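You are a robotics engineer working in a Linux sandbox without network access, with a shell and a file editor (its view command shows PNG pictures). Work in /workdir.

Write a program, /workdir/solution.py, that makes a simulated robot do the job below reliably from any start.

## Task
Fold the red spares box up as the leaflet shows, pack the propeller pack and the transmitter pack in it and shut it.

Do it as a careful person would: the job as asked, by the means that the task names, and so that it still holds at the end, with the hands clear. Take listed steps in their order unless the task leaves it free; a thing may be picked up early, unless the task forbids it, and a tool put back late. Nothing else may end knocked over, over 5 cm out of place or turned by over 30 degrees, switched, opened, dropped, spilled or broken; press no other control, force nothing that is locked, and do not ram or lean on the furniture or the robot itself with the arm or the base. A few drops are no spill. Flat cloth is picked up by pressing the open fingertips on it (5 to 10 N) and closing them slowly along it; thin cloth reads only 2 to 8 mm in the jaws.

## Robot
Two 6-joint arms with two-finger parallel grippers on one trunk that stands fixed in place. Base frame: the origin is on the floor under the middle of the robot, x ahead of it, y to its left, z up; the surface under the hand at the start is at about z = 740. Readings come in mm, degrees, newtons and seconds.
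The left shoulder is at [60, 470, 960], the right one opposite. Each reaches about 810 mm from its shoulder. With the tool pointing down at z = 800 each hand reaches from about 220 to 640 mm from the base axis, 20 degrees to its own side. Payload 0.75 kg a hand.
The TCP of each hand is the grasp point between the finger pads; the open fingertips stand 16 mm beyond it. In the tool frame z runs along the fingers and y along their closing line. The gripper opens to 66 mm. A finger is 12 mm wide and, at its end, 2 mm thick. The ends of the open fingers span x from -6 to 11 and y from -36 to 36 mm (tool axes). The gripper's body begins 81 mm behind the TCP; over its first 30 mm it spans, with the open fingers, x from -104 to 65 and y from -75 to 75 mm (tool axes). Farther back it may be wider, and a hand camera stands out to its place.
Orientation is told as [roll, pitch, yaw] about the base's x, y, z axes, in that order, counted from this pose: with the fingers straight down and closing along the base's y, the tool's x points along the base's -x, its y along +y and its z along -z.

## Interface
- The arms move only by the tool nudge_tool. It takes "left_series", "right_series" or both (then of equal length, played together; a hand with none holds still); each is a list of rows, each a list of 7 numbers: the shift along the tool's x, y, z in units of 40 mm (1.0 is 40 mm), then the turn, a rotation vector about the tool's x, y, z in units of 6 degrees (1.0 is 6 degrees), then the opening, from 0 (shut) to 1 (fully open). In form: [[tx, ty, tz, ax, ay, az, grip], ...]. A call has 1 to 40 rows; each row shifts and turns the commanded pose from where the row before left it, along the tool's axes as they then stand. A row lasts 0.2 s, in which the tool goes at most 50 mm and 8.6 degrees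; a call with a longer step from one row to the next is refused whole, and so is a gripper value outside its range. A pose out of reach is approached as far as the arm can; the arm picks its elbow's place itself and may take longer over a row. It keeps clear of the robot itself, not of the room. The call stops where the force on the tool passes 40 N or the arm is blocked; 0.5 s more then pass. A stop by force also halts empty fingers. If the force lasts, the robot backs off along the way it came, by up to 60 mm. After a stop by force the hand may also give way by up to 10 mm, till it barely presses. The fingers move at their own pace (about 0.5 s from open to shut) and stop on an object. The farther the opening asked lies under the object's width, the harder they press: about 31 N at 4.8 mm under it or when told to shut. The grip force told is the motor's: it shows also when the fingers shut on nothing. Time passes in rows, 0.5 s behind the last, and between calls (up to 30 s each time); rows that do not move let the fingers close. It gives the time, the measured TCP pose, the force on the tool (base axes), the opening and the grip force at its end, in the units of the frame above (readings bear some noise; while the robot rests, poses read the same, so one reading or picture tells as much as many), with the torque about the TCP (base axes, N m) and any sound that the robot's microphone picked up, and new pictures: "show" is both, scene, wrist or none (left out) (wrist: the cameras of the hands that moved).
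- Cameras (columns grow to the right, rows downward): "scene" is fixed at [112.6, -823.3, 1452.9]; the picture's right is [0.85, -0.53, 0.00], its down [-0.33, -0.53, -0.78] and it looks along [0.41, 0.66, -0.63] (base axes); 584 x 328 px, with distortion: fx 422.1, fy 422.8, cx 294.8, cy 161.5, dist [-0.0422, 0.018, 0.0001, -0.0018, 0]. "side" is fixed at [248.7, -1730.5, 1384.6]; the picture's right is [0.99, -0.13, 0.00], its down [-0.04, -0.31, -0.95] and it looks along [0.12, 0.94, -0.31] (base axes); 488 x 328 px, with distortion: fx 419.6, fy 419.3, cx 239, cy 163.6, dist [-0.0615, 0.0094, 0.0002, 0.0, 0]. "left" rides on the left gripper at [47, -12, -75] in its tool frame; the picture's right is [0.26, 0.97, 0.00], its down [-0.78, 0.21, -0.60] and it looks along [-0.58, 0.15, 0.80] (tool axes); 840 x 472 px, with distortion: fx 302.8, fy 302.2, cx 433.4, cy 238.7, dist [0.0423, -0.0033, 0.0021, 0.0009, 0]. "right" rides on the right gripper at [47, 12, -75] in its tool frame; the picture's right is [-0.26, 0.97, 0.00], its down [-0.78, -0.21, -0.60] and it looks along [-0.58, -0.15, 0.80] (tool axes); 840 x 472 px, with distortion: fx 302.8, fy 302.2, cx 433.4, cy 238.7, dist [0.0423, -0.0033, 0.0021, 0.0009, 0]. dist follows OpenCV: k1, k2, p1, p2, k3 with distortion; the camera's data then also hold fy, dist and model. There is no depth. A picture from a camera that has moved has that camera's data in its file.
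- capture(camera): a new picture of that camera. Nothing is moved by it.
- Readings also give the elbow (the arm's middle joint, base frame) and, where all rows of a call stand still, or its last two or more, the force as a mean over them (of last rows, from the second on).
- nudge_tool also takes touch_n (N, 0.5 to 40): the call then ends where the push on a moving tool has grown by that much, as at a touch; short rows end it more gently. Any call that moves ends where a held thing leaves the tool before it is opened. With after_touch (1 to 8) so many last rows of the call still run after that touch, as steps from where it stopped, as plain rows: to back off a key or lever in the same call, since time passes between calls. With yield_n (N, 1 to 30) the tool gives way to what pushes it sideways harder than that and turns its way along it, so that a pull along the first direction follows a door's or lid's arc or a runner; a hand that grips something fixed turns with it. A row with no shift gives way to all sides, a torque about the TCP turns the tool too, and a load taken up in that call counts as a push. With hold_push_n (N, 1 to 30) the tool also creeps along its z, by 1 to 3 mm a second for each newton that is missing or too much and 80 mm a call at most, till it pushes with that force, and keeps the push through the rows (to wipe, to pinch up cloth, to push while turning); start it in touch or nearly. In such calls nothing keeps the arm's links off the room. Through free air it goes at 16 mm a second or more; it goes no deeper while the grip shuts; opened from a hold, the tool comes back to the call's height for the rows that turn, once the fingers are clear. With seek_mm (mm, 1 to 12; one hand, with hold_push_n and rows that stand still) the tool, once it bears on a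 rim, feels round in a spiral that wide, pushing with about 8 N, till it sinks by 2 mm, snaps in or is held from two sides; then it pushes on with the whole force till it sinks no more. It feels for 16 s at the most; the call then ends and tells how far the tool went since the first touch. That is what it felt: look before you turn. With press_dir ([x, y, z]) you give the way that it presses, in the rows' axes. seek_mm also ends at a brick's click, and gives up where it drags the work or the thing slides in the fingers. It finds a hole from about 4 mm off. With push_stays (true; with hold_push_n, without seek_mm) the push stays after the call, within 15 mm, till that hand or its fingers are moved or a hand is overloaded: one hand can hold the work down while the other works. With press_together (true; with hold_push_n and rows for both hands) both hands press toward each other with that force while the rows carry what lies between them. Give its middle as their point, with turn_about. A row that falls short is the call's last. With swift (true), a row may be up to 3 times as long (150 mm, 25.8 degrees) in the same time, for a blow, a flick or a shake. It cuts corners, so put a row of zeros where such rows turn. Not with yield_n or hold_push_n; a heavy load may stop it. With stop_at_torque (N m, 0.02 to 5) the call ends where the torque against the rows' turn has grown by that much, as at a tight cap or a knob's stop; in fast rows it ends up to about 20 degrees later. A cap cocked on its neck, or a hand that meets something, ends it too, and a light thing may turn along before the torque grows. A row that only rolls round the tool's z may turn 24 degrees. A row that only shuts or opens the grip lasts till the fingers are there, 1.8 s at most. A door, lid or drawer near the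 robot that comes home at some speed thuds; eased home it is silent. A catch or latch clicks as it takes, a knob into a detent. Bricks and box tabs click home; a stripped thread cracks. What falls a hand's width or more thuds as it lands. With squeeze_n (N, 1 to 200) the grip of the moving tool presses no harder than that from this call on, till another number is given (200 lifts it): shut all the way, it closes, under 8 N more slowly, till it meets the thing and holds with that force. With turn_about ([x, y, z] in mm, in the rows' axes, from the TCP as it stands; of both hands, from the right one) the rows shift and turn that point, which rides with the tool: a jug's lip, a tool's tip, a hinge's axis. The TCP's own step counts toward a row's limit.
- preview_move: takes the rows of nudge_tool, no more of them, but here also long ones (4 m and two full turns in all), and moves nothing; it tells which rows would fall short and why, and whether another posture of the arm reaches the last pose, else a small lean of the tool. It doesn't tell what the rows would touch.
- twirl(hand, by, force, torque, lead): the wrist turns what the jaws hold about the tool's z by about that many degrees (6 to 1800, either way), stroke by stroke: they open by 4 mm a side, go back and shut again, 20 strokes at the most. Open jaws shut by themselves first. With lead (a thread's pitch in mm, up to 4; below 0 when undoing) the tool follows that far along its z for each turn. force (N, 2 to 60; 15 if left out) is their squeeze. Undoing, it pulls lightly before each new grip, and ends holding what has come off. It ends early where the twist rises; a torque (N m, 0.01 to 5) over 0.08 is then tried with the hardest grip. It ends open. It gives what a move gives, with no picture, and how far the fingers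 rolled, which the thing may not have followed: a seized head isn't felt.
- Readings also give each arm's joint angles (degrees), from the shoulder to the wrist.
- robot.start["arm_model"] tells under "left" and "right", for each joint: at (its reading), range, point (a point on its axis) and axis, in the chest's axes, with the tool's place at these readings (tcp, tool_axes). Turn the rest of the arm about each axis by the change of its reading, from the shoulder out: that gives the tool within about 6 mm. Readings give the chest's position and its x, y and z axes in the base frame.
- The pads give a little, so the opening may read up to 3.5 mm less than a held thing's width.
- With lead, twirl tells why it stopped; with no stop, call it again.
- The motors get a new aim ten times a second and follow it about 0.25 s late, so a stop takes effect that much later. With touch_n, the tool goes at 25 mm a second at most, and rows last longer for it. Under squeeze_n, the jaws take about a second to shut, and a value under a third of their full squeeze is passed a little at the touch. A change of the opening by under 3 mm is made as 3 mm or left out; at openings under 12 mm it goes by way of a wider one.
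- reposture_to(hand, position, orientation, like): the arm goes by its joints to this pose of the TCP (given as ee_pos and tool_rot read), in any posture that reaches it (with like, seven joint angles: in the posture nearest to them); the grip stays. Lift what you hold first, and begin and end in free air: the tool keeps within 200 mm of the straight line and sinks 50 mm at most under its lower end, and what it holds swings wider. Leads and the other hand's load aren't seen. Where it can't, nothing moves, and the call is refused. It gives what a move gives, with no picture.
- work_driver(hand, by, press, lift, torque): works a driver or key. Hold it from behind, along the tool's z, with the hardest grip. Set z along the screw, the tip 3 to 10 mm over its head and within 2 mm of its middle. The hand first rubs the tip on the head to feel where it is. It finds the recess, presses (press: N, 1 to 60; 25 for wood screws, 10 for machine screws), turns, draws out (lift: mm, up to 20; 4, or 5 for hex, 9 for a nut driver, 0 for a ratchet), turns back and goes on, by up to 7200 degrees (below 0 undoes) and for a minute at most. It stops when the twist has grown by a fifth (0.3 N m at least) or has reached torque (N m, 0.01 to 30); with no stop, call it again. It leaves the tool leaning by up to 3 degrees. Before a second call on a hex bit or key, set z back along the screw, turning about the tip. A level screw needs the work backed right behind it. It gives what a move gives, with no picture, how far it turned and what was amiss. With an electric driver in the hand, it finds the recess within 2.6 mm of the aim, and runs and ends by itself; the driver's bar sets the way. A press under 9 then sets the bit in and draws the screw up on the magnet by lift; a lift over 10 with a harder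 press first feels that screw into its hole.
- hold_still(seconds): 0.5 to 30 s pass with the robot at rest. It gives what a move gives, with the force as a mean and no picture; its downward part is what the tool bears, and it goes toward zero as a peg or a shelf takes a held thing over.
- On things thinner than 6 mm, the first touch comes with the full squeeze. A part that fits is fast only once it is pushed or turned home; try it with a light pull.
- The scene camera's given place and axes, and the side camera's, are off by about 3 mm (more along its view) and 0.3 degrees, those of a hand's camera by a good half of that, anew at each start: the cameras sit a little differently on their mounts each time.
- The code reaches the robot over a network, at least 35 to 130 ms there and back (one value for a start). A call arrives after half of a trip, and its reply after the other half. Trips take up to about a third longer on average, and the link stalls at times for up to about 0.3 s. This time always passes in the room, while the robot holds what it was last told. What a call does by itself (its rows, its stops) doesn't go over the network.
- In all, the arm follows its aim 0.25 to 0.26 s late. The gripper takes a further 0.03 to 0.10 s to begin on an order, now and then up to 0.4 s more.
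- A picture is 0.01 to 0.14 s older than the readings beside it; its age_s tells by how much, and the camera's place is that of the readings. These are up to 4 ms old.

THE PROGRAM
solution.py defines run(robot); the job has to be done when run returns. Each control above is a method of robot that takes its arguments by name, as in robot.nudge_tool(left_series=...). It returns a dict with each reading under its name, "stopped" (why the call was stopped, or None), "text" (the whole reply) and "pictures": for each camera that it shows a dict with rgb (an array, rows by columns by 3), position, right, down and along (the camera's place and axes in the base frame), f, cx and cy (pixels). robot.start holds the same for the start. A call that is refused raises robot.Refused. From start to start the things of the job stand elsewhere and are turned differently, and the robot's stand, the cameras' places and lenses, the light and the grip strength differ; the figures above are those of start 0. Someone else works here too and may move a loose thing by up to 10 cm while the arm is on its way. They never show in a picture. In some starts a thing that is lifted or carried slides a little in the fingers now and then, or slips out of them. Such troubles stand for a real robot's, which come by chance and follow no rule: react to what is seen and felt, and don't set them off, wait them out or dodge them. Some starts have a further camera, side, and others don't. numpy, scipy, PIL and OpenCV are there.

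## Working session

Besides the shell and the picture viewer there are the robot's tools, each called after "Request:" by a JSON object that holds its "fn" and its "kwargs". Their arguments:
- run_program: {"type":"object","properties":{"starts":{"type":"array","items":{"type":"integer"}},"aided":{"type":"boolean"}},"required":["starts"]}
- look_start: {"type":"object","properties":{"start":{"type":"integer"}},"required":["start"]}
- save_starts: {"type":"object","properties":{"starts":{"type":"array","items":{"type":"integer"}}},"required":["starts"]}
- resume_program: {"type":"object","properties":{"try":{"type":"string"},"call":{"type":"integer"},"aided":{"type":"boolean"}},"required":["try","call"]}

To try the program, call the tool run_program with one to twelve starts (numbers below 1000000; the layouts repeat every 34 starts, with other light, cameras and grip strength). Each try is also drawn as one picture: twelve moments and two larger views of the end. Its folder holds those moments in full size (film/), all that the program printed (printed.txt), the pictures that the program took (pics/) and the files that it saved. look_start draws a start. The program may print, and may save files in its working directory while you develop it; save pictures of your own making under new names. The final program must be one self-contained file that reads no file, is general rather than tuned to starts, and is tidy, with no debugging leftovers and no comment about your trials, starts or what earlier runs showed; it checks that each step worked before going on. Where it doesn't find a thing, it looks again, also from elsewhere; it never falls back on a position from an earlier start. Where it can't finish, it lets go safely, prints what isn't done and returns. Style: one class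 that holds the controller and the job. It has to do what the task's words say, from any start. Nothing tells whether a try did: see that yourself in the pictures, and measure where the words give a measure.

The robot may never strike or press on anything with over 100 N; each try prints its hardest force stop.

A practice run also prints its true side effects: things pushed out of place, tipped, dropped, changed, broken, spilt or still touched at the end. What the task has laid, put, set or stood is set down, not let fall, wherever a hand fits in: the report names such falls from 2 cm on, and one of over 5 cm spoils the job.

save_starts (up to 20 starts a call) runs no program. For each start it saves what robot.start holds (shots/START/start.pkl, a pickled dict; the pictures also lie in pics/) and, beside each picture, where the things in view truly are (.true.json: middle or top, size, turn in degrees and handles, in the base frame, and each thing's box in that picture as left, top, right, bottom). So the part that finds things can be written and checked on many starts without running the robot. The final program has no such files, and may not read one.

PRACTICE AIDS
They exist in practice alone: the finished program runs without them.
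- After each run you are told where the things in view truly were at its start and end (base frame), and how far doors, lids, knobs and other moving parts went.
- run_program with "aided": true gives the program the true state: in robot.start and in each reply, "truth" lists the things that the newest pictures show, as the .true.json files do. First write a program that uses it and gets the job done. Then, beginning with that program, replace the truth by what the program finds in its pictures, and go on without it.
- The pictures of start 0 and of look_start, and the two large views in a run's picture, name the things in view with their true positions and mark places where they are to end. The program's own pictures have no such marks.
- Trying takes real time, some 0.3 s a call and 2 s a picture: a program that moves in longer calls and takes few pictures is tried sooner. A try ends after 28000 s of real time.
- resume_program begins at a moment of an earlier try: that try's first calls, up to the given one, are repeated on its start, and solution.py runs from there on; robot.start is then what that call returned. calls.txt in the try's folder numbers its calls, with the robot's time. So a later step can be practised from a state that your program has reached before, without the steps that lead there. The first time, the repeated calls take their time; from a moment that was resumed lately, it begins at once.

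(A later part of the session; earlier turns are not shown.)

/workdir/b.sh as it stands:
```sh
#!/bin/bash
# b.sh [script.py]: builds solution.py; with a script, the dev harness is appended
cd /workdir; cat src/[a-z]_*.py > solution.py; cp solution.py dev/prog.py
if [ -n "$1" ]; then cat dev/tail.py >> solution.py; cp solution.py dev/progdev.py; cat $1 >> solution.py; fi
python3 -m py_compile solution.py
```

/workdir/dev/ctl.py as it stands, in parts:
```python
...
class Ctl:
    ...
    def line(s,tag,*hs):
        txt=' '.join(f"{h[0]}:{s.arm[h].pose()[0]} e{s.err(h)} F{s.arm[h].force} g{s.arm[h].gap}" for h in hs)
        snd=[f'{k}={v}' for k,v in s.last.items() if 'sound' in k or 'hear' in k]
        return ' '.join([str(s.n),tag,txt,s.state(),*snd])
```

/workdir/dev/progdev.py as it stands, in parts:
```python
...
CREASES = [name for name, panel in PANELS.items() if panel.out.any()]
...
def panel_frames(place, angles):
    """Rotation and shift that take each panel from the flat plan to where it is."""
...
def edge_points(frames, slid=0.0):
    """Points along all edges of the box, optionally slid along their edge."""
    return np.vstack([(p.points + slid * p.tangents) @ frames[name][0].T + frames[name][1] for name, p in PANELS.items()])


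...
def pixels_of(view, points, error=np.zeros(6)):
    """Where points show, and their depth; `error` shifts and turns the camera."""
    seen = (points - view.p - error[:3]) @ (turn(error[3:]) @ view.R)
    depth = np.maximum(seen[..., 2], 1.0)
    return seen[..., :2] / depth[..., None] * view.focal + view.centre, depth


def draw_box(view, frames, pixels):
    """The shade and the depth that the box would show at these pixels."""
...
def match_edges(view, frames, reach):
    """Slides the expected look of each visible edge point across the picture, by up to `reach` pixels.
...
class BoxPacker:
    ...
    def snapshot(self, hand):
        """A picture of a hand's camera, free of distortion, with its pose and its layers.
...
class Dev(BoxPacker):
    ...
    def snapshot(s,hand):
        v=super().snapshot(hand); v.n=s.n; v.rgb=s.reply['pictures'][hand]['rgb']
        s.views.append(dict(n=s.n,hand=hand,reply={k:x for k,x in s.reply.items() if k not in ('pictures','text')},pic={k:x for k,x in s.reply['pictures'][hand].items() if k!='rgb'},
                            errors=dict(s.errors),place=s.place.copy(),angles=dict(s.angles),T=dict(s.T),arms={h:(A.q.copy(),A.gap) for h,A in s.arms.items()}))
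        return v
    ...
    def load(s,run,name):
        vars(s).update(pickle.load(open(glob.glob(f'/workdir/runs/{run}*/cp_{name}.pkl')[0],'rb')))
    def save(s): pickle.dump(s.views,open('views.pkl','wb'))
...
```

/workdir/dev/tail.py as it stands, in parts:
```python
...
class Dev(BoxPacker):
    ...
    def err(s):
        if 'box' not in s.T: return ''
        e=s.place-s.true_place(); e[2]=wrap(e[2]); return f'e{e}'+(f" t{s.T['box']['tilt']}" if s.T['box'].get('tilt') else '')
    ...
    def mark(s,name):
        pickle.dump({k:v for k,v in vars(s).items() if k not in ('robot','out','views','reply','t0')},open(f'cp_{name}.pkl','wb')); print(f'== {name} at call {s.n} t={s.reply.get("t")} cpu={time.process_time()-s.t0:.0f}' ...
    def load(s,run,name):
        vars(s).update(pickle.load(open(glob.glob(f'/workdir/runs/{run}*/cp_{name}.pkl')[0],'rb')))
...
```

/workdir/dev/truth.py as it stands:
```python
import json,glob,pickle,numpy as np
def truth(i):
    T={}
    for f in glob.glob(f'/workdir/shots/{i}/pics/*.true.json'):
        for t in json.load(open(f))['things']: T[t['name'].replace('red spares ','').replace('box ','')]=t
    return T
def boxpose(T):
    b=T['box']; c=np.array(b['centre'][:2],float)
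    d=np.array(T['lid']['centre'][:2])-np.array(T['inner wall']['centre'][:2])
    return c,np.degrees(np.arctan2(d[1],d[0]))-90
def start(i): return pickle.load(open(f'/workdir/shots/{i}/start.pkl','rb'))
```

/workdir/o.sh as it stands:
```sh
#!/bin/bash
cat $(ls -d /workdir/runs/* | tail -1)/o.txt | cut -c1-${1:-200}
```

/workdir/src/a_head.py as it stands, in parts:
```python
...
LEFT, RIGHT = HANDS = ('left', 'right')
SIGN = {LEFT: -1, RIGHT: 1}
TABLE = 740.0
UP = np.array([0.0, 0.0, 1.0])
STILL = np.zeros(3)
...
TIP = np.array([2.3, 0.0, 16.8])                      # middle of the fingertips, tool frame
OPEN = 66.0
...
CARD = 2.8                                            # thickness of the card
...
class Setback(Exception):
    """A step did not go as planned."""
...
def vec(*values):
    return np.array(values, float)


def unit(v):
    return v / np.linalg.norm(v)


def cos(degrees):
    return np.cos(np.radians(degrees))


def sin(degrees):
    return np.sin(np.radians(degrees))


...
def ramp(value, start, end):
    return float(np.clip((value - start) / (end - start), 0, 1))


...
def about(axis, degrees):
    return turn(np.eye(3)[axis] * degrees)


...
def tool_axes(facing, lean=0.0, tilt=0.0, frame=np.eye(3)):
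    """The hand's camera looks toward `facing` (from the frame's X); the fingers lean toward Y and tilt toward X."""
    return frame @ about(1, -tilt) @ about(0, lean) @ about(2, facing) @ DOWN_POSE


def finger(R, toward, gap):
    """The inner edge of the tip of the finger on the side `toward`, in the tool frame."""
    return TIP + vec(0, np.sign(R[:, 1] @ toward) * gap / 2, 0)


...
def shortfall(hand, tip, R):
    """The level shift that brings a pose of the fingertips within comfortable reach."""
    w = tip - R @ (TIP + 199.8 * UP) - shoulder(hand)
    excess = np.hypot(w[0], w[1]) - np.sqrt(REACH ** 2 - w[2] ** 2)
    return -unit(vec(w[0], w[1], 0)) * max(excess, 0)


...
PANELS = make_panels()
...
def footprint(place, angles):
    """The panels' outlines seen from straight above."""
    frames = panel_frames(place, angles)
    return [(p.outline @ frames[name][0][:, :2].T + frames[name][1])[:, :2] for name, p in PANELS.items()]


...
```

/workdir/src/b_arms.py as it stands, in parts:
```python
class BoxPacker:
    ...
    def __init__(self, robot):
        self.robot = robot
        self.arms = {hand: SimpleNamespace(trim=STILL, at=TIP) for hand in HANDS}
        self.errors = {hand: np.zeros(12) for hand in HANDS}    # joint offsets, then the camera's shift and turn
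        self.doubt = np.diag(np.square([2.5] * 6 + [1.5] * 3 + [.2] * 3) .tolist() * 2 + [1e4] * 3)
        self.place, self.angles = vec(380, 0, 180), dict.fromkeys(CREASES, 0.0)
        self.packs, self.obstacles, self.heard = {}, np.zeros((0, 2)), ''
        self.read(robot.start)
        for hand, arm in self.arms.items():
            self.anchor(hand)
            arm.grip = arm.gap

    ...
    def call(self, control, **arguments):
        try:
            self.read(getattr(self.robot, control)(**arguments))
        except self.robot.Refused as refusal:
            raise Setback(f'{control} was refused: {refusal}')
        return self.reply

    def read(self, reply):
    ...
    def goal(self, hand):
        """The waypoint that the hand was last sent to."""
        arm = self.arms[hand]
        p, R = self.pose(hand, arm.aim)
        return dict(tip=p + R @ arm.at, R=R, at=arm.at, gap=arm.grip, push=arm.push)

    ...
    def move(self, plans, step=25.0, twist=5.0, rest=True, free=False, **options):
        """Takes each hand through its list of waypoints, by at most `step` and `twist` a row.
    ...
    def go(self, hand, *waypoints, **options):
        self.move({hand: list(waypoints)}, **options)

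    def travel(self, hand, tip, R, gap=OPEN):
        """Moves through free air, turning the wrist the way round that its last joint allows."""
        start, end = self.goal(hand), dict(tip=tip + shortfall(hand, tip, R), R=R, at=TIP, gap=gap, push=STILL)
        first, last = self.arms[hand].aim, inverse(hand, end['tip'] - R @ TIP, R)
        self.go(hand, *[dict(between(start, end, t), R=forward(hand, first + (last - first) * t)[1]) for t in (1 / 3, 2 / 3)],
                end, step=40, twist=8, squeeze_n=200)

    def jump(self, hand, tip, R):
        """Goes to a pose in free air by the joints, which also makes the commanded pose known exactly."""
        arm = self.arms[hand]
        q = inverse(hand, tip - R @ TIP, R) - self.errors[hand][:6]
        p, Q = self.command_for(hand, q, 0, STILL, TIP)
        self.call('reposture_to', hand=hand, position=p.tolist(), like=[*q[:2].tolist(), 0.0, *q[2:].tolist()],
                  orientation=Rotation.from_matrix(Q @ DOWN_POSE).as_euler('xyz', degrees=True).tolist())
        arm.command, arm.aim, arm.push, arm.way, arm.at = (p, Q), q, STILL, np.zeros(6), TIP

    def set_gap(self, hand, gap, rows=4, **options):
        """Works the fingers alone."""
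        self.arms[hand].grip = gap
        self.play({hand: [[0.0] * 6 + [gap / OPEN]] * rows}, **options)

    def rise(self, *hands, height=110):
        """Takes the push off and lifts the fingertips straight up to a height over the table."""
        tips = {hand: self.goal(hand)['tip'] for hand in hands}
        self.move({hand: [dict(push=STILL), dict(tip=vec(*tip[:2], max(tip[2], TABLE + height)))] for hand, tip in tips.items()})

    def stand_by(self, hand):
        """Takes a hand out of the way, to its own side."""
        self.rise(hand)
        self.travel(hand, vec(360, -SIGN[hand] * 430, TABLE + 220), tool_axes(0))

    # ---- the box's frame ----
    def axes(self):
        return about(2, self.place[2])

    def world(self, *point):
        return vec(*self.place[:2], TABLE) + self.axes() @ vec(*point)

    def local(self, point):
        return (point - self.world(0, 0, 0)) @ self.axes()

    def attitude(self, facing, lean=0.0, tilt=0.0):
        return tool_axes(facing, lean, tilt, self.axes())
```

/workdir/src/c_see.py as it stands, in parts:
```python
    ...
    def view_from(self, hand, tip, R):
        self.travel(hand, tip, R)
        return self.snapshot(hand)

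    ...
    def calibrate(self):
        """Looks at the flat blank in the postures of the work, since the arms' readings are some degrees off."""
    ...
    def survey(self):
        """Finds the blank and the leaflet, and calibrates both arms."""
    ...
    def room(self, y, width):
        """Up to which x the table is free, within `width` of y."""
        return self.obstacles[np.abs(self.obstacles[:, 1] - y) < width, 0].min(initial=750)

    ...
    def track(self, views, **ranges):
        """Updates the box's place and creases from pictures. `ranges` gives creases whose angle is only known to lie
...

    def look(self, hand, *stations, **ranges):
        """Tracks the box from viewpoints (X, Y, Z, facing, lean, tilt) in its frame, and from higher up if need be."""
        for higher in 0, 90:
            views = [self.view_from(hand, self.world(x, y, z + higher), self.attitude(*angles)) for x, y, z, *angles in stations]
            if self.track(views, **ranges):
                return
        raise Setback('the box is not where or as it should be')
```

View /workdir/runs/051_start17/film.png

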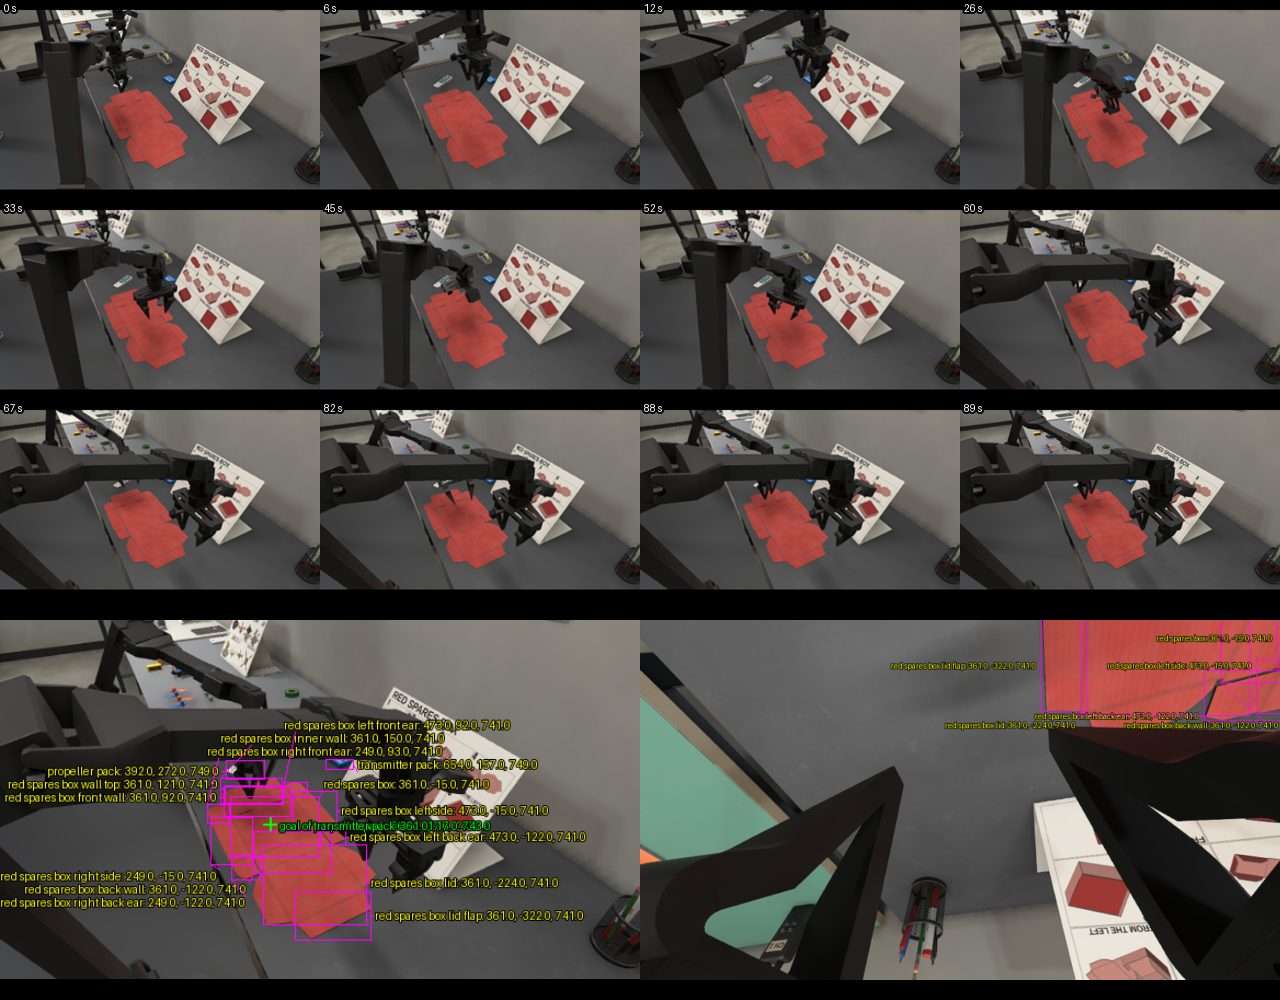

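```bash
cd /workdir; python3 - <<'E'
import json,glob
for i in (7,10,26,29):
    for f in glob.glob(f'shots/{i}/pics/*.true.json'):
        d=json.load(open(f)); d=d if isinstance(d,list) else d.get('things',d)
        for t in d:
            if 'leaflet' in t['name']: print(i,f[-20:],t)
d=json.load(open('shots/0/pics/000_scene.true.json')); d=d if isinstance(d,list) else d.get('things',d)
for t in d[:5]: print(t)
E
cat dev/top.py | head -30; ls view | head -80 | tr '\n' ' '
```

```text
7 s/000_side.true.json {'name': 'leaflet', 'centre': [630.0, -414.0, 873.0], 'size': [420.0, 193.0, 265.0], 'yaw': -91.0, 'tilt': 0, 'foot_top_z': [740.0, 1005.0], 'box': [129, 57, 268, 182]}
7 /000_scene.true.json {'name': 'leaflet', 'centre': [630.0, -414.0, 873.0], 'size': [420.0, 193.0, 265.0], 'yaw': -91.0, 'tilt': 0, 'foot_top_z': [740.0, 1005.0], 'box': [353, 72, 537, 282]}
7 /000_right.true.json {'name': 'leaflet', 'centre': [630.0, -414.0, 873.0], 'size': [420.0, 193.0, 265.0], 'yaw': -91.0, 'tilt': 0, 'foot_top_z': [740.0, 1005.0], 'box': [246, 179, 624, 470]}
7 s/000_left.true.json {'name': 'leaflet', 'centre': [630.0, -414.0, 873.0], 'size': [420.0, 193.0, 265.0], 'yaw': -91.0, 'tilt': 0, 'foot_top_z': [740.0, 1005.0], 'box': [-12, 126, 179, 359]}
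10 s/000_side.true.json {'name': 'leaflet', 'centre': [672.0, -197.0, 873.0], 'size': [420.0, 193.0, 265.0], 'yaw': -88.0, 'tilt': 0, 'foot_top_z': [740.0, 1005.0], 'box': [300, 66, 477, 260]}
10 /000_scene.true.json {'name': 'leaflet', 'centre': [672.0, -197.0, 873.0], 'size': [420.0, 193.0, 265.0], 'yaw': -88.0, 'tilt': 0, 'foot_top_z': [740.0, 1005.0], 'box': [147, 15, 317, 177]}
10 /000_right.true.json {'name': 'leaflet', 'centre': [672.0, -197.0, 873.0], 'size': [420.0, 193.0, 265.0], 'yaw': -88.0, 'tilt': 0, 'foot_top_z': [740.0, 1005.0], 'box': [302, 215, 743, 489]}
10 s/000_left.true.json {'name': 'leaflet', 'centre': [672.0, -197.0, 873.0], 'size': [420.0, 193.0, 265.0], 'yaw': -88.0, 'tilt': 0, 'foot_top_z': [740.0, 1005.0], 'box': [-12, 124, 175, 368]}
26 s/000_side.true.json {'name': 'leaflet', 'centre': [675.0, -232.0, 873.0], 'size': [420.0, 193.0, 265.0], 'yaw': -99.0, 'tilt': 0, 'foot_top_z': [740.0, 1005.0], 'box': [63, 68, 240, 205]}
26 /000_scene.true.json {'name': 'leaflet', 'centre': [675.0, -232.0, 873.0], 'size': [420.0, 193.0, 265.0], 'yaw': -99.0, 'tilt': 0, 'foot_top_z': [740.0, 1005.0], 'box': [326, 76, 425, 191]}
26 /000_right.true.json {'name': 'leaflet', 'centre': [675.0, -232.0, 873.0], 'size': [420.0, 193.0, 265.0], 'yaw': -99.0, 'tilt': 0, 'foot_top_z': [740.0, 1005.0], 'box': [397, 190, 801, 476]}
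26 s/000_left.true.json {'name': 'leaflet', 'centre': [675.0, -232.0, 873.0], 'size': [420.0, 193.0, 265.0], 'yaw': -99.0, 'tilt': 0, 'foot_top_z': [740.0, 1005.0], 'box': [122, 260, 355, 488]}
29 s/000_side.true.json {'name': 'leaflet', 'centre': [669.0, -238.0, 873.0], 'size': [420.0, 193.0, 265.0], 'yaw': -107.0, 'tilt': 0, 'foot_top_z': [740.0, 1005.0], 'box': [135, 101, 229, 186]}
29 /000_scene.true.json {'name': 'leaflet', 'centre': [669.0, -238.0, 873.0], 'size': [420.0, 193.0, 265.0], 'yaw': -107.0, 'tilt': 0, 'foot_top_z': [740.0, 1005.0], 'box': [150, 39, 276, 179]}
29 /000_right.true.json {'name': 'leaflet', 'centre': [669.0, -238.0, 873.0], 'size': [420.0, 193.0, 265.0], 'yaw': -107.0, 'tilt': 0, 'foot_top_z': [740.0, 1005.0], 'box': [254, 265, 590, 483]}
29 s/000_left.true.json {'name': 'leaflet', 'centre': [669.0, -238.0, 873.0], 'size': [420.0, 193.0, 265.0], 'yaw': -107.0, 'tilt': 0, 'foot_top_z': [740.0, 1005.0], 'box': [-13, 145, 248, 393]}
{'name': 'red spares box', 'centre': [416.0, -175.0, 741.0], 'size': [173.0, 163.0, 3.0], 'yaw': -149.0, 'tilt': 0, 'foot_top_z': [740.0, 743.0], 'box': [210, 176, 306, 246]}
{'name': 'propeller pack', 'centre': [345.0, 149.0, 749.0], 'size': [134.0, 40.0, 18.0], 'yaw': 150.0, 'tilt': 0, 'foot_top_z': [740.0, 758.0], 'box': [156, 138, 207, 152]}
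{'name': 'red spares box inside', 'top': [417.0, -176.0, 743.0], 'size': [146.0, 126.0], 'yaw': -149.0}
{'name': 'transmitter pack', 'centre': [458.0, 193.0, 749.0], 'size': [70.0, 50.0, 18.0], 'yaw': 88.0, 'tilt': 0, 'foot_top_z': [740.0, 758.0], 'box': [201, 115, 225, 136]}
{'name': 'red spares box right front ear', 'centre': [265.0, -141.0, 741.0], 'handles': [[257.0, -119.0, 741.0]], 'moves': 'turns', 'axis': [0.86, 0.52, 0.0], 'pivot': [279.0, -166.0, 741.0], 'now': -0.0, 'shut_open': [90.0, 0.0], 'box': [180, 212, 210, 235]}
import sys; sys.path.insert(0,'/workdir/dev')
from kin import *
from truth import *
ims=[]
for i in map(int,sys.argv[1:]):
    r=start(i); S=3.; x=np.arange(900,0,-S); y=np.arange(650,-700,-S); Y,X=np.meshgrid(y,x); P=np.stack([X,Y,0*X+740],-1)
    out=np.zeros(P.shape,np.uint8)
    for c in ('scene','left'):
        pic=r['pictures'][c]; uv,z=project(pic,P); uv=uv.astype(np.float32)
        im=cv2.remap(pic['rgb'][...,::-1].copy(),uv[...,0],uv[...,1],cv2.INTER_LINEAR); m=(im.max(2)>(50 if c=='left' else 0))&(z>50); out[m]=im[m]
    for v in range(-600,700,100): k=int((650-v)/S); cv2.line(out,(k,0),(k,8 if v%200 else 300),(0,200,0),1); cv2.putText(out,str(v),(k-10,298),0,.3,(0,255,255))
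    for v in range(100,900,100): k=int((900-v)/S); cv2.line(out,(0,k),(8 if v%200 else 450,k),(0,200,0),1); cv2.putText(out,str(v),(0,k),0,.3,(0,255,255))
    cv2.putText(out,str(i),(400,20),0,.7,(0,255,255),2); ims.append(out)
while len(ims)%4: ims.append(0*ims[0])
cv2.imwrite('/workdir/view/a.png',np.vstack([np.hstack(ims[k:k+4]) for k in range(0,len(ims),4)]))
a.png b.png layouts.png m0.png m1.png m2.png mosaic.png 
```

```bash
cd /workdir; python3 - <<'E'
import re
p='src/b_arms.py'; s=open(p).read()
s=s.replace("[.2] * 3) .tolist()","[.2] * 3).tolist()")
s=s.replace('''    def travel(self, hand, tip, R, gap=OPEN):''','''    def travel(self, hand, tip, R, gap=OPEN, squeeze=200):''')
s=s.replace("end, step=40, twist=8, squeeze_n=200)","end, step=40, twist=8, squeeze_n=squeeze)")
s=s.replace('''    def jump(self, hand, tip, R):''','''    def approach(self, hand, height, tip, R, at=TIP, gap=OPEN):
        """Brings a hand to a waypoint in free air, from a height above it."""
        self.travel(hand, tip + R @ (TIP - at) + height * UP, R, gap)
        self.go(hand, dict(tip=tip, at=at), free=True)

    def jump(self, hand, tip, R):''')
s=s.replace('''        self.travel(hand, vec(360, -SIGN[hand] * 430, TABLE + 220), tool_axes(0))
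''','''        self.travel(hand, vec(350, -SIGN[hand] * 400, TABLE + 220), tool_axes(90 * SIGN[hand], 10 * SIGN[hand]))
''')
open(p,'w').write(s)
p='src/c_see.py'; s=open(p).read()
i=s.index("    def look(self")
s=s[:i]+'''    def look(self, hand, *stations, **ranges):
        """Tracks the box with the fingers pointing at (X, Y) as (facing, lean, tilt), from farther off if need be."""
        for distance in 150, 240:
            views, frame = [], about(2, 180)
            for x, y, *attitude in stations:
                R = tool_axes(*attitude, frame=frame)
                views.append(self.view_from(hand, vec(*self.place[:2], TABLE) + frame @ vec(x, y, 0) - distance * R[:, 2], R))
            if self.track(views, **ranges):
                return
        raise Setback('the box is not where or as it should be')
'''
open(p,'w').write(s)
E
cat > src/d_carry.py <<'E'

    # ---- moving the box ----

    def press(self, hand, point, R, force, gap):
        """Sets the fingertips on the card at a point and presses it onto the table."""
        self.approach(hand, 80, point + 12 * UP, R, TIP + vec(5, 0, 0), gap)
        self.go(hand, dict(tip=point + 2 * UP), dict(push=-force * UP), step=5)

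    def hold(self, hand, y, lean=35, force=19, gap=50):
        """Holds the box down on its middle line."""
        self.press(hand, self.world(0, y, 0), self.attitude(-90 * SIGN[hand], -lean * SIGN[hand]), force, gap)

    def withdraw(self, hand, y=200):
        """Lifts a hand off the box and takes it back toward its own end."""
        s = SIGN[hand]
        self.rise(hand)
        self.travel(hand, vec(self.place[0], self.place[1] - s * y, TABLE + 140), tool_axes(90 * s, 20 * s))

    def furthest(self, y, heading):
        """The largest x at which the box, so placed, stays clear of the leaflet's stand."""
        return min(self.room(b, 60) - a for a, b in np.vstack(footprint(vec(0, y, heading), self.angles))) - 15

    def slide(self, target):
        """Slides the box with the right hand."""
        shift = vec(*(target - self.place[:2]), 0)
        self.press(RIGHT, self.world(0, 35, 0), tool_axes(90, 20), 10, OPEN)
        self.go(RIGHT, dict(push=4 * unit(shift) - 10 * UP), dict(tip=self.goal(RIGHT)['tip'] + shift), dict(push=-10 * UP), step=10)
        self.place = vec(*target, self.place[2])
        self.rise(RIGHT)

    def swing(self, angle):
        """Turns the box with a fingertip of each hand, drawing it back where it would meet the leaflet."""
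        x, y, heading = self.place
        levers = {LEFT: 25, RIGHT: -125}

        def spot(hand, x, turned):
            return vec(x, y, TABLE) + about(2, turned - angle / 2) @ vec(0, levers[hand], 0)

        for hand in HANDS:
            s, point = SIGN[hand], spot(hand, x, 0)
            leans = [tool_axes(90 * s, lean * s) for lean in (30 if hand == RIGHT else 15, 30, 42)]
            self.press(hand, point, min(leans, key=lambda R: np.linalg.norm(shortfall(hand, point, R))), 10, 0)
        plans = {hand: [] for hand in HANDS}
        for turned in np.linspace(0, angle, 9)[1:]:
            x = min(x, self.furthest(y, heading + turned + angle / 8))
            for hand in HANDS:
                plans[hand].append(dict(tip=spot(hand, x, turned) + 2 * UP))
        self.move(plans, step=8)
        self.place = vec(x, y, heading + angle)
        self.rise(*HANDS)
        self.withdraw(LEFT, 280)

    def carry(self, x, y):
        """Brings the box to a place, with its lid to the right."""
        for _ in range(12):
            self.look(RIGHT, (0, 50, 180, -10, 0))
            angle = (405 - self.place[2]) % 360 - 225
            target = vec(min(x, self.furthest(y, self.place[2])), y)
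            if np.linalg.norm(target - self.place[:2]) > (8 if abs(angle) < 4 else 40):
                self.withdraw(LEFT, 280 + max(y - self.place[1], 0))
                self.slide(target)
            elif abs(angle) >= 4:
                self.swing(np.clip(angle, -45, 45))
            else:
                return
        raise Setback('the box does not follow the hands')

    def working_x(self, side, y):
        """Where the box leaves the hand room at its near or far edge, between the trunk and the leaflet."""
        foot = self.room(y, 200)
        return min(385, foot - 170) if side == 'far' else float(np.clip(foot - 165, 396, 440))
E
cat > src/e_folds.py <<'E'

    # ---- folding ----

    def crease(self, name, along):
        """For a panel of the flat part: its outward direction, its width, and its points (out from the crease, up)."""
        panel = PANELS[name]
        foot = self.world(*(panel.hinge * (1, 1, 0) + along * np.abs(panel.out[[1, 0, 2]])))
        out = self.axes() @ panel.out
        return out, ((panel.outline - panel.hinge[:2]) @ panel.out[:2]).max(), lambda r, z: foot + r * out + z * UP

    def across(self, hand, name, lean, tilt):
        """Tool axes with the fingers closing across a crease, tilted toward the panel's free edge."""
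        x, y, _ = PANELS[name].out
        return self.attitude(-90 * SIGN[hand], -lean * SIGN[hand], tilt * x) if x else self.attitude(180, tilt * y)

    def pinch(self, hand, name, along, lean=0, top=28):
        """Starts a flat panel: one finger pins the card behind the crease, the other bears on the edge and tips it up."""
        out, width, point = self.crease(name, along)
        upright, low = self.across(hand, name, lean, 0), vec(5 if lean else 0, 0, 0)

        def outer(gap):
            return finger(upright, out, gap) + low

        def inner(gap):
            return finger(upright, -out, gap) + low

        self.approach(hand, 80, point(width + 7, 7), self.across(hand, name, lean, -5), outer(OPEN))
        self.go(hand, dict(tip=point(width + 7, -2)), dict(push=-UP), step=4, rest=False)
        level = self.local(self.tip(hand))[2]
        self.go(hand, dict(tip=point(width - 3, level)), dict(R=self.across(hand, name, lean, -1.7), push=-20 * UP), step=3)
        edge = (self.tip(hand) - point(0, 0)) @ out
        self.go(hand, dict(tip=point(edge, level), at=outer(OPEN - 2), gap=width + 3), squeeze_n=10)
        span = self.arms[hand].gap
        self.go(hand, dict(tip=point(edge - span, level + CARD), at=inner(span), R=self.across(hand, name, lean, -.7), gap=width + 1),
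                dict(R=self.across(hand, name, lean, top)), twist=3, rest=False)
        arm = self.arms[hand]
        arm.at, arm.grip = inner(arm.gap), arm.gap
        pinned = self.goal(hand)['tip']
        self.go(hand, dict(push=-2 * UP), dict(gap=OPEN, at=inner(OPEN), push=STILL), {}, dict(tip=pinned + 12 * UP + 3 * out),
                dict(tip=point(width + 8, 45), at=outer(OPEN), R=upright), dict(tip=point(width + 8, 100)), squeeze_n=200)

    def sweep(self, name, along, top, back, stiffness, press=0, tilt=-6, held=19):
        """The right hand's outer finger takes a raised panel round to `top`, and lets it return to `back`.

        With `press` it bears on the panel there for a while, which sets the crease. The left hand holds the box.
        """
        out, width, point = self.crease(name, along)
        R, start = self.across(RIGHT, name, 20, tilt), self.angles[name]

        def at_angle(angle, load=1.0):
            radial, forward_ = out * cos(angle) + UP * sin(angle), angle + np.interp(angle, [120, 150, 180], [0, 15, 0])
            radius = width - 1 - 3 * ramp(angle, start, start + 15) - 6 * ramp(angle, 70, 100)
            tip = point(0, CARD / 2) + radius * radial + CARD / 2 * (out * sin(angle) - UP * cos(angle))
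            tip[2] = max(tip[2] - 12 * (1 - ramp(angle, 70, 100)), TABLE + 3)
            force = stiffness * ramp(angle, start - 10, 135) + ((press - stiffness) * ramp(angle, 135, top) if press else 0)
            gap = 60 - 30 * ramp(angle, 40, 90)
            return dict(tip=tip, R=R, gap=gap, at=finger(R, out, gap), push=load * force * (UP * cos(forward_) - out * sin(forward_)))

        def follow(waypoints):
            self.move({RIGHT: waypoints, LEFT: [dict(push=-held * UP - w['push'] * (1, 1, 0)) for w in waypoints]}, step=8)

        first = at_angle(start, 0)
        self.approach(RIGHT, 70, first['tip'] + (9 + 14 * ramp(start, 20, 60)) * out, R, first['at'], first['gap'])
        follow([at_angle(angle) for angle in np.linspace(start, top, int((top - start) / 7) + 2)])
        if press:
            last = at_angle(top)
            for _ in range(3):
                short = (self.tip(RIGHT) - last['tip'])[2]
                if short < 1.5:
                    break
                last['push'] = last['push'] - .6 * min(short, 5) * UP
                follow([last])
            self.call('hold_still', seconds=6)
        last = at_angle(back, 0)
        follow([at_angle(angle, .4 * (angle > 130)) for angle in np.linspace(top, back, 8)[1:]]
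               + [dict(last, tip=last['tip'] + 8 * out + 45 * UP)])

    def fold_side(self, side):
        """Creases a side until it stands by itself."""
        name, s, top = side + ' side', 1 if side == 'near' else -1, 152
        ranges = {name: (-3, 120), side + ' front ear': (-60, 15), side + ' back ear': (-60, 15)}
        self.carry(self.working_x(side, -130), -80)
        for _ in range(9):
            self.look(RIGHT, (40 * s, 0, -90, -15, 0), (110 * s, 20, -90, -20, -10 * s), **ranges)
            angle = self.angles[name]
            if angle >= 85:
                return
            if angle < 9:
                self.pinch(RIGHT, name, 50, lean=8)
                continue
            self.withdraw(RIGHT, 110)
            self.hold(LEFT, -55)
            if angle < 40:
                self.sweep(name, 48, 105, 60, 4.5)
            else:
                self.sweep(name, 48, top, 88, 4.5, press=12)
                top = min(top + 4, 160)
            self.withdraw(LEFT)
        raise Setback(f'the {name} does not stay up')

    def bend_ear(self, hand, side, name, top):
        """Grips an ear and swings it in, well past square, so that it stays square."""
        sx, sy = 1 if side == 'near' else -1, SIGN[hand]

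        def at_angle(angle, x=86.5):
            return dict(tip=self.world(sx * (x - 46 * sin(angle)), sy * (78.2 + 46 * cos(angle)), 33),
                        R=self.attitude(sx * sy * (90 + angle)))

        start = float(np.clip(self.angles[name], -25, 90))
        self.approach(hand, 70, gap=60, **at_angle(start, 86.5 + 45 / np.tan(np.radians(np.clip(self.angles[side + ' side'], 60, 100)))))
        self.go(hand, dict(gap=0), {}, {}, at_angle(start))
        if self.arms[hand].gap > .8:
            self.go(hand, *map(at_angle, np.linspace(start, top, int((top - start) / 7) + 2)), step=10, twist=7)
            self.call('hold_still', seconds=6)
            self.go(hand, *map(at_angle, np.linspace(top, 85, 9)), twist=7, rest=False)
        self.go(hand, dict(gap=24), {}, dict(tip=self.goal(hand)['tip'] + 70 * UP))

    def fold_ears(self, hand):
        """Folds in the two ears at a hand's end of the box, while the other hand holds it."""
        end, other, s = ('front', RIGHT, -1) if hand == LEFT else ('back', LEFT, 1)
        names, tops = {side: f'{side} {end} ear' for side in ('far', 'near')}, dict.fromkeys(('far', 'near'), 150.5 - 1.5 * s)
        ranges = {'far side': (70, 110), 'near side': (70, 110), **dict.fromkeys(names.values(), (-60, 120))}
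        self.carry(370, -20)
        self.withdraw(other)
        for _ in range(4):
            self.look(hand, (-50, 70 * s, -90 * s, -15 * s, 0), (50, 70 * s, -90 * s, -15 * s, 0), **ranges)
            open_sides = [side for side, name in names.items() if self.angles[name] < 82]
            if not open_sides:
                self.withdraw(hand)
                return
            self.withdraw(hand)
            self.hold(other, -122 * s, lean=36, force=14)
            for side in open_sides:
                self.bend_ear(hand, side, names[side], tops[side])
                tops[side] = min(tops[side] + 4, 160)
            self.withdraw(other)
        raise Setback(f'the {end} ears do not stay in')

    def roll_over(self, path):
        """Takes the left hand's inner finger along (Y from the front crease, Z, lean, gap, push along Y, push up)."""
        waypoints = []
        for y, z, lean, gap, forth, up in path:
            R = self.attitude(180, lean)
            waypoints.append(dict(tip=self.world(0, y - 81.5, z), R=R, gap=gap, at=finger(R, self.axes()[:, 1], gap),
                                  push=self.axes() @ vec(0, forth, up)))
        self.go(LEFT, *waypoints, step=7, twist=3, rest=False)

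    def fold_front(self):
        """Raises the front wall, rolls the inner wall over the ears and clicks its tabs into the base."""
        stations = (0, -110, 90, 15, 0), (0, -110, 180, 20, -25)
        self.carry(375, -80)
        self.withdraw(RIGHT)
        for _ in range(4):
            self.look(LEFT, *stations, wall_top=(0, 30), inner_wall=(0, 40))
            if self.angles['wall top'] + self.angles['inner wall'] > 10:
                break
            self.pinch(LEFT, 'inner wall', 0, top=42)
        else:
            raise Setback('the inner wall does not come up')
        self.withdraw(LEFT)
        self.hold(RIGHT, 38, lean=24, force=16, gap=8)
        self.approach(LEFT, 60, self.world(0, -198, 4), self.attitude(180, 45), gap=0)
        self.roll_over([(-106, 4, 45, 0, 0, 0), (-98, 17, 45, 0, 0, 0), (-80, 34, 45, 0, 1, 1), (-61, 50, 45, 0, 1, 1),
                        (-42, 70, 45, 0, 1, 1), (-22, 86, 42, 0, 1, 0), (0, 94, 36, 0, 1, 0), (18, 88, 30, 20, 1, -1),
                        (29, 77, 24, 44, 1, -2), (33, 66, 18, 46, 0, -3)])
        self.go(RIGHT, dict(push=STILL), dict(tip=self.world(0, 50, 70)), dict(tip=self.world(0, 170, 120)))
        self.heard = ''
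        self.roll_over([(35, 56, 12, 44, 0, -4), (36, 46, 6, 41, 0, -4), (35, 34, 0, 39, 0, -4), (31, 23, -3, 35, 0, -4),
                        (26, 21, -4, 30, 0, -2), (20, 21, -4, 23, 0, 0), (14, 22, -4, 17, 0, 0), (9, 22, -4, 11, 0, 0),
                        (5, 22, -3, 0, 0, 0)])
        for squeeze in 200, 12, 200:
            self.set_gap(LEFT, 0, squeeze_n=squeeze)
        for lean in -8, -13, -18, -22:
            if self.heard.count('click') < 2:
                self.go(LEFT, dict(R=self.attitude(180, lean)), twist=2)
        self.set_gap(LEFT, 50)
        self.rise(LEFT)
        self.angles.update({'front wall': 90, 'wall top': 79, 'inner wall': 100})
        self.angles.update({name: 90 for name in ('far side', 'near side', 'far front ear', 'near front ear')})
        self.look(LEFT, (0, -60, 90, 15, 0), (0, -60, 180, -10, -20), front_wall=(40, 100), wall_top=(40, 100), inner_wall=(40, 120))
        self.withdraw(LEFT)

    def fold_wing(self, side):
        """Creases a wing of the lid until it stands square by itself."""
        name, s, top = side + ' wing', 1 if side == 'near' else -1, 156
        self.carry(self.working_x(side, -170), 50)
        for _ in range(9):
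            self.look(RIGHT, (40 * s, 220, -90, -15, 0), (100 * s, 230, -90, -20, -10 * s), **{name: (-3, 120)})
            angle = self.angles[name]
            if angle >= 89:
                return
            if angle < 9:
                self.pinch(RIGHT, name, 228, lean=8)
                continue
            self.withdraw(RIGHT, 300)
            self.hold(LEFT, 152, force=16)
            if angle < 40:
                self.sweep(name, 235, 105, 60, 5)
            else:
                self.sweep(name, 235, top, 90, 5, press=6)
                top = min(top + 4, 164)
            self.withdraw(LEFT, 60)
        raise Setback(f'the {name} does not stay up')

    def fold_flap(self):
        """Creases the flap only so far that it will spring against the front wall and keep the lid shut."""
        for _ in range(7):
            self.look(RIGHT, (0, 280, -90, -15, 0), (0, 280, 180, -10, -25), flap=(-3, 90))
            if self.angles['flap'] >= 42:
                return
            if self.angles['flap'] < 9:
                self.pinch(RIGHT, 'flap', 0)
                continue
            self.withdraw(RIGHT, 320)
            self.hold(LEFT, 152, force=16)
            self.sweep('flap', 0, 105, 60, 5, tilt=-20)
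            self.withdraw(LEFT, 60)
        raise Setback('the flap does not stay up')
E
cat > /tmp/s1.py <<'E'
def script(s):
    for h in HANDS: s.jump(h,vec(340,-SIGN[h]*250,TABLE+300),tool_axes(0))
    s.survey(); print(s.err(),[int(s.room(y,30)) for y in range(-500,301,100)]); s.mark('survey')
    s.stand_by(LEFT); s.carry(s.working_x('far',-130),-80); s.mark('carried')
    s.calibrate(); print(s.errors,s.err()); s.stand_by(LEFT); s.mark('cal')
    for side in 'far','near': s.fold_side(side); s.mark(side)
    for h in RIGHT,LEFT: s.fold_ears(h); s.mark('ears'+h)
    s.fold_front(); s.mark('front')
    for side in 'far','near': s.fold_wing(side); s.mark(side+'wing')
    s.fold_flap(); s.mark('flap')
E
./b.sh /tmp/s1.py
```

```text
(no output)
```

Request:
{"fn": "run_program", "kwargs": {"starts": [17], "aided": true}}

```text
start 17: the program ran to its end; ended at 633 s after 284 calls; force stops 1, the hardest at 40 N; side effects: none; picture: runs/052_start17/film.png
truly, at the start (base frame, mm): red spares box middle [361.0, -15.0, 741.0], turned 180.0 degrees; propeller pack middle [392.0, 272.0, 749.0], turned -150.0 degrees; red spares box inside top [361.0, -17.0, 743.0], turned 180.0 degrees; transmitter pack middle [654.0, 157.0, 749.0], turned 97.0 degrees; red spares box right side middle [249.0, -15.0, 741.0], turned to 0.0 degrees (shut 90.0, open 0.0); red spares box right back ear middle [249.0, -122.0, 741.0], turned to 0.0 degrees (shut 90.0, open 0.0); red spares box back wall middle [361.0, -122.0, 741.0], turned to -0.0 degrees (shut 90.0, open 0.0); red spares box right front ear middle [249.0, 93.0, 741.0], turned to -0.0 degrees (shut 90.0, open 0.0); red spares box front wall middle [361.0, 92.0, 741.0], turned to -0.0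 degrees (shut 90.0, open 0.0); red spares box right lid wing middle [259.0, -227.0, 741.0], turned to 0.0 degrees (shut 90.0, open 0.0); red spares box lid middle [361.0, -224.0, 741.0], turned to 0.0 degrees (shut 90.0, open 0.0); red spares box wall top middle [361.0, 121.0, 741.0], turned to -0.0 degrees (shut 90.0, open 0.0); red spares box left side middle [473.0, -15.0, 741.0], turned to 0.0 degrees (shut 90.0, open 0.0); red spares box left back ear middle [473.0, -122.0, 741.0], turned to 0.0 degrees (shut 90.0, open 0.0); red spares box inner wall middle [361.0, 150.0, 741.0], turned to -0.0 degrees (shut 90.0, open 0.0); red spares box left front ear middle [473.0, 92.0, 741.0], turned to -0.0 degrees (shut 90.0, open 0.0)
truly, at the end (base frame, mm): red spares box middle [357.0, -17.0, 742.0], turned 177.0 degrees; propeller pack middle [392.0, 272.0, 749.0], turned -150.0 degrees; red spares box inside top [357.0, -18.0, 743.0], turned 177.0 degrees; transmitter pack middle [654.0, 157.0, 749.0], turned 97.0 degrees; red spares box left side middle [443.0, -21.0, 767.0], turned to 90.5 degrees (shut 90.0, open 0.0); red spares box left front ear middle [462.0, 83.0, 767.0], turned to -26.7 degrees (shut 90.0, open 0.0); red spares box front wall middle [362.0, 90.0, 742.0], turned to 0.2 degrees (shut 90.0, open 0.0); red spares box left back ear middle [411.0, -100.0, 767.0], turned to 85.0 degrees (shut 90.0, open 0.0); red spares box wall top middle [364.0, 119.0, 742.0], turned to 0.7 degrees (shut 90.0, open 0.0); red spares box right side middle [270.0, -13.0, 767.0], turned to 88.5 degrees (shut 90.0, open 0.0); red spares box back wall middle [352.0, -124.0, 742.0], turned to -0.0 degrees (shut 90.0, open 0.0); red spares box right back ear middle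 [295.0, -94.0, 768.0], turned to 85.7 degrees (shut 90.0, open 0.0); red spares box inner wall middle [365.0, 148.0, 742.0], turned to -0.0 degrees (shut 90.0, open 0.0); red spares box right front ear middle [265.0, 93.0, 767.0], turned to -20.8 degrees (shut 90.0, open 0.0); red spares box lid middle [347.0, -226.0, 741.0], turned to 0.0 degrees (shut 90.0, open 0.0); red spares box left lid wing middle [448.0, -234.0, 742.0], turned to 0.1 degrees (shut 90.0, open 0.0)
truly, parts that move: red spares box right side turns from 90 (shut) to 0 (open) degrees: 0 at the start, 0 to 149.8 on the way, 88.5 at the end; red spares box right back ear turns from 90 (shut) to 0 (open) degrees: 0 at the start, -41 to 149.1 on the way, 85.7 at the end; red spares box back wall turns from 90 (shut) to 0 (open) degrees: -0 at the start, -0 to 0.2 on the way, -0 at the end; red spares box right front ear turns from 90 (shut) to 0 (open) degrees: -0 at the start, -41.1 to 0.3 on the way, -20.8 at the end; red spares box front wall turns from 90 (shut) to 0 (open) degrees: -0 at the start, -0.1 to 0.5 on the way, 0.2 at the end; red spares box right lid wing turns from 90 (shut) to 0 (open) degrees: 0 at the start, 0 to 0.1 on the way, 0.1 at the end; red spares box lid turns from 90 (shut) to 0 (open) degrees: 0 at the start, -0.1 to 0 on the way, 0 at the end; red spares box wall top turns from 90 (shut) to 0 (open) degrees: -0 at the start, -0 to 0.8 on the way, 0.7 at the end
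```

```bash
cd /workdir; ./o.sh
```

```text
 learn 14 r False [-0.2 -0.1  0.2 -1.   0.8  1.7 -0.  -0.1  0.1] e[-1.4 -1.2 -0.5]
 learn 8 l False [-1.1  0.1 -0.6  3.9  0.3  2.1  0.1  0.1 -0.1] e[-1.4 -1.2 -0.5]
 pack 14 prop [392. 268.  29.] [ 0. -4. -1.]
 pack 14 tran [652. 152.  97.] [-2. -5.  0.]
e[-0.7 -2.3 -0.2] [750, 578, 582, 586, 594, 598, 750, 750, 750]
== survey at call 50 t=None cpu=7
 see 54 r  [361.  -17.3 539.6] e[ 0.  -2.3 -0.4] 
 see 63 r  [381.8 -68.5 539. ] e[ 0.8 -2.5 -0. ] 
 see 72 r  [382.1 -79.9 539.1] e[ 0.1 -2.9  0.1] 
== carried at call 72 t=None cpu=8
{'left': array([-1.1,  0.1, -0.4,  4.1,  0.2,  2.3,  0.8, -0.5, -0.5, -0.1, -0.1, -0. ]), 'right': array([ 0. ,  0.3, -0.4, -1.1,  1.3,  1.8, -1.5, -1.2,  0.1, -0. ,  0.1,  0. ])} e[-2.  -3.1  0.2]
== cal at call 110 t=218.1 cpu=13
 see 112 r  [381.  -80.6 539.2] e[-1.  -3.6  0.2] 
 see 116 r  [380.4 -79.4 539.2] e[-1.6 -2.4  0.2] fs=-0/0 ffe=-0/0 fbe=0/0
 see 127 r  [370.6 -79.4 538.6] e[-1.4 -1.4 -0.4] fs=11/13 ffe=-0/0 fbe=-60/0
 see 142 r  [368.3 -82.6 537.3] e[-1.7 -4.6 -0.7] fs=49/49 ffe=2/0 fbe=-60/0
 see 160 r  [365.2 -81.9 536. ] e[-1.8 -3.9 -1. ] fs=90/90 ffe=-25/-27 fbe=-60/-27
== far at call 160 t=None cpu=21
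 see 162 r  [363.8 -86.  536.3] e[-3.2 -8.  -0.7] fbe=-60/-27
 see 171 r  [410.2 -81.5 536.1] e[-3.8 -9.5  1.1] fbe=-60/-27
 see 175 r  [413.  -79.5 535.3] e[-1.  -7.5  0.3] ns=-0/0 nfe=5/0 nbe=0/0 fbe=-60/-27
 see 186 r  [414.3 -79.8 535.2] e[-1.7 -7.8  0.2] ns=12/12 nfe=5/0 nbe=0/0 fbe=-60/-27
 see 201 r  [419.  -78.  537.3] e[-2.  -7.   0.3] ns=49/48 nfe=2/0 nbe=-0/0 fbe=-59/-27
 see 218 r  [420.4 -79.6 537.9] e[-0.6 -7.6 -0.1] ns=88/88 nfe=-19/-21 nbe=-39/-21 fbe=-59/-27
== near at call 218 t=None cpu=28
 see 220 r  [418.7 -82.  537.9] e[ -2.3 -10.   -0.1] nbe=-39/-21 fbe=-59/-27
 see 229 r  [379.8 -26.7 536.9] e[ -2.2 -12.7  -0.1] nbe=-39/-21 fbe=-59/-27
 see 238 r  [369.9 -24.5 537. ] e[ -3.1 -11.5   0. ] nbe=-39/-21 fbe=-59/-27
 see 244 r  [371.8 -15.3 536.7] e[-1.2 -2.3 -0.3] ns=89/88 nbe=-20/-21 fs=91/89 fbe=-26/-27
 see 269 r  [372.6 -17.1 536.8] e[-1.4 -4.1 -0.2] ns=90/89 nbe=86/86 fs=109/90 fbe=95/85
== earsright at call 271 t=604.8 cpu=37
 see 273 r  [388.4 -18.8 537. ] e[14.4 -5.8  0. ] fs=108/90 fbe=95/85
 see 282 r  [372.6 -24.5 534.5] e[15.6 -7.5 -2.5] fs=107/90 fbe=95/85
   ! 283 HH6 ['press', 'approach', 'travel', 'go']
   ! STOP 284 stopped in row 5 (left hand): the force on the tool passed its limit at 40 N (the readings are from after the  ['swing', 'press', 'approach', 'go', 'move']
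SETBACK 284 stopped in row 5 (left hand): the force on the tool passed its limit at 40 N (the readings are from after the stop) (hand on the other arm); the commanded pose is now the measured one
```

```bash
cd /workdir; ls runs/052_start17 runs/052_start17/pics | head -20; cat > dev/replay.py <<'E'
"""offline replay of saved views: from replay import *; R=Replay('052')"""
import sys,glob,pickle,importlib,copy
sys.path.insert(0,'/workdir/dev')
from progdev import *
from PIL import Image
class Fake:
    Refused=KeyError
    def __init__(s,start): s.start=start
class Replay:
    def __init__(s,run,cls=BoxPacker):
        s.dir=sorted(glob.glob(f'/workdir/runs/{run}*'))[0]; s.recs=pickle.load(open(s.dir+'/views.pkl','rb')); s.by={r['n']:r for r in s.recs}
        s.files=sorted(glob.glob(s.dir+'/pics/*.png')); s.files=[f for f in s.files if not f.split('/')[-1].startswith('000_')][-len(s.recs):]
        s.b=cls(Fake(s.recs[0]['reply'])); s.cache={}
    def view(s,n):
        if n not in s.cache:
            r=s.by[n]; b=s.b; k=s.recs.index(r) if False else [x['n'] for x in s.recs].index(n)
            rgb=np.array(Image.open(s.files[k]).convert('RGB')); b.errors=r['errors']
            b.robot.capture=lambda camera:dict(r['reply'],pictures={camera:dict(r['pic'],rgb=rgb)})
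            for h,(q,g) in r['arms'].items(): b.arms[h].q=q; b.arms[h].gap=g
            v=b.snapshot(r['hand']); v.rgb=rgb; v.n=n; v.rec=r; s.cache[n]=v
        return s.cache[n]
    def truth(s,n):
        T=s.by[n]['T']; b=T['box']; return vec(*b['centre'][:2],b['yaw']),{c:T.get(c,{}).get('now',0.) for c in CREASES}
    def tracks(s): return [(r['n'],*r['track']) for r in s.recs if 'track' in r]
def overlay(v,place,angles,scale=.5,reach=None):
    pic=v.rec['pic']; K=np.array([[v.focal[0],0,v.centre[0]],[0,v.focal[1],v.centre[1]],[0,0,1]])
    im=cv2.undistort(v.rgb[...,::-1].copy(),K,np.array(pic['dist'],float)); im[v.clear==0]//=2
    fr=panel_frames(place,angles); P=edge_points(fr); px,d=pixels_of(v,P); vis=draw_box(v,fr,px)[1]>d-6
    for p in px[vis&(d>40)]: cv2.circle(im,tuple(np.int32(np.clip(p,-99,9999))),1,(255,255,0),-1)
    if reach:
        ids,nm,tg,good=match_edges(v,fr,reach)
        for i,t,g in zip(ids,tg,good): cv2.line(im,tuple(np.int32(px[i])),tuple(np.int32(t)),(0,255,0) if g else (0,255,255),2)
    cv2.putText(im,str(v.n),(5,460),0,1,(255,255,255),2)
    return cv2.resize(im,None,fx=scale,fy=scale,interpolation=cv2.INTER_AREA)
def sheet(ims,cols,name='a'):
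    ims=list(ims)
    while len(ims)%cols: ims.append(0*ims[0])
    cv2.imwrite(f'/workdir/view/{name}.png',np.vstack([np.hstack(ims[k:k+cols]) for k in range(0,len(ims),cols)]))
E
cat > /tmp/r1.py <<'E'
import sys; sys.path.insert(0,'/workdir/dev')
from replay import *
R=Replay('052'); print(len(R.files),len(R.recs))
sheet([overlay(R.view(n),*R.truth(n),.55) for n in (125,127,158,160,162,216,218,229,242,244,267,269)],3)
E
python3 /tmp/r1.py
```

```text
runs/052_start17:
calls.txt
cp_cal.pkl
cp_carried.pkl
cp_earsright.pkl
cp_far.pkl
cp_near.pkl
cp_survey.pkl
film
film.png
o.txt
pics
printed.txt
solution.py
views.pkl

runs/052_start17/pics:
000_left.json
000_left.png
000_right.jsonTraceback (most recent call last):
  File "/tmp/r1.py", line 3, in <module>
    R=Replay('052'); print(len(R.files),len(R.recs))
  File "/workdir/dev/replay.py", line 13, in __init__
    s.b=cls(Fake(s.recs[0]['reply'])); s.cache={}
        ~~~^^^^^^^^^^^^^^^^^^^^^^^^^^
  File "/workdir/dev/progdev.py", line 402, in __init__
    self.anchor(hand)
    ~~~~~~~~~~~^^^^^^
  File "/workdir/dev/progdev.py", line 427, in anchor
    arm.command, arm.aim, arm.push, arm.way = arm.read, arm.q.copy(), STILL, np.zeros(6)
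                                              ^^^^^^^^
AttributeError: 'types.SimpleNamespace' object has no attribute 'read'
```

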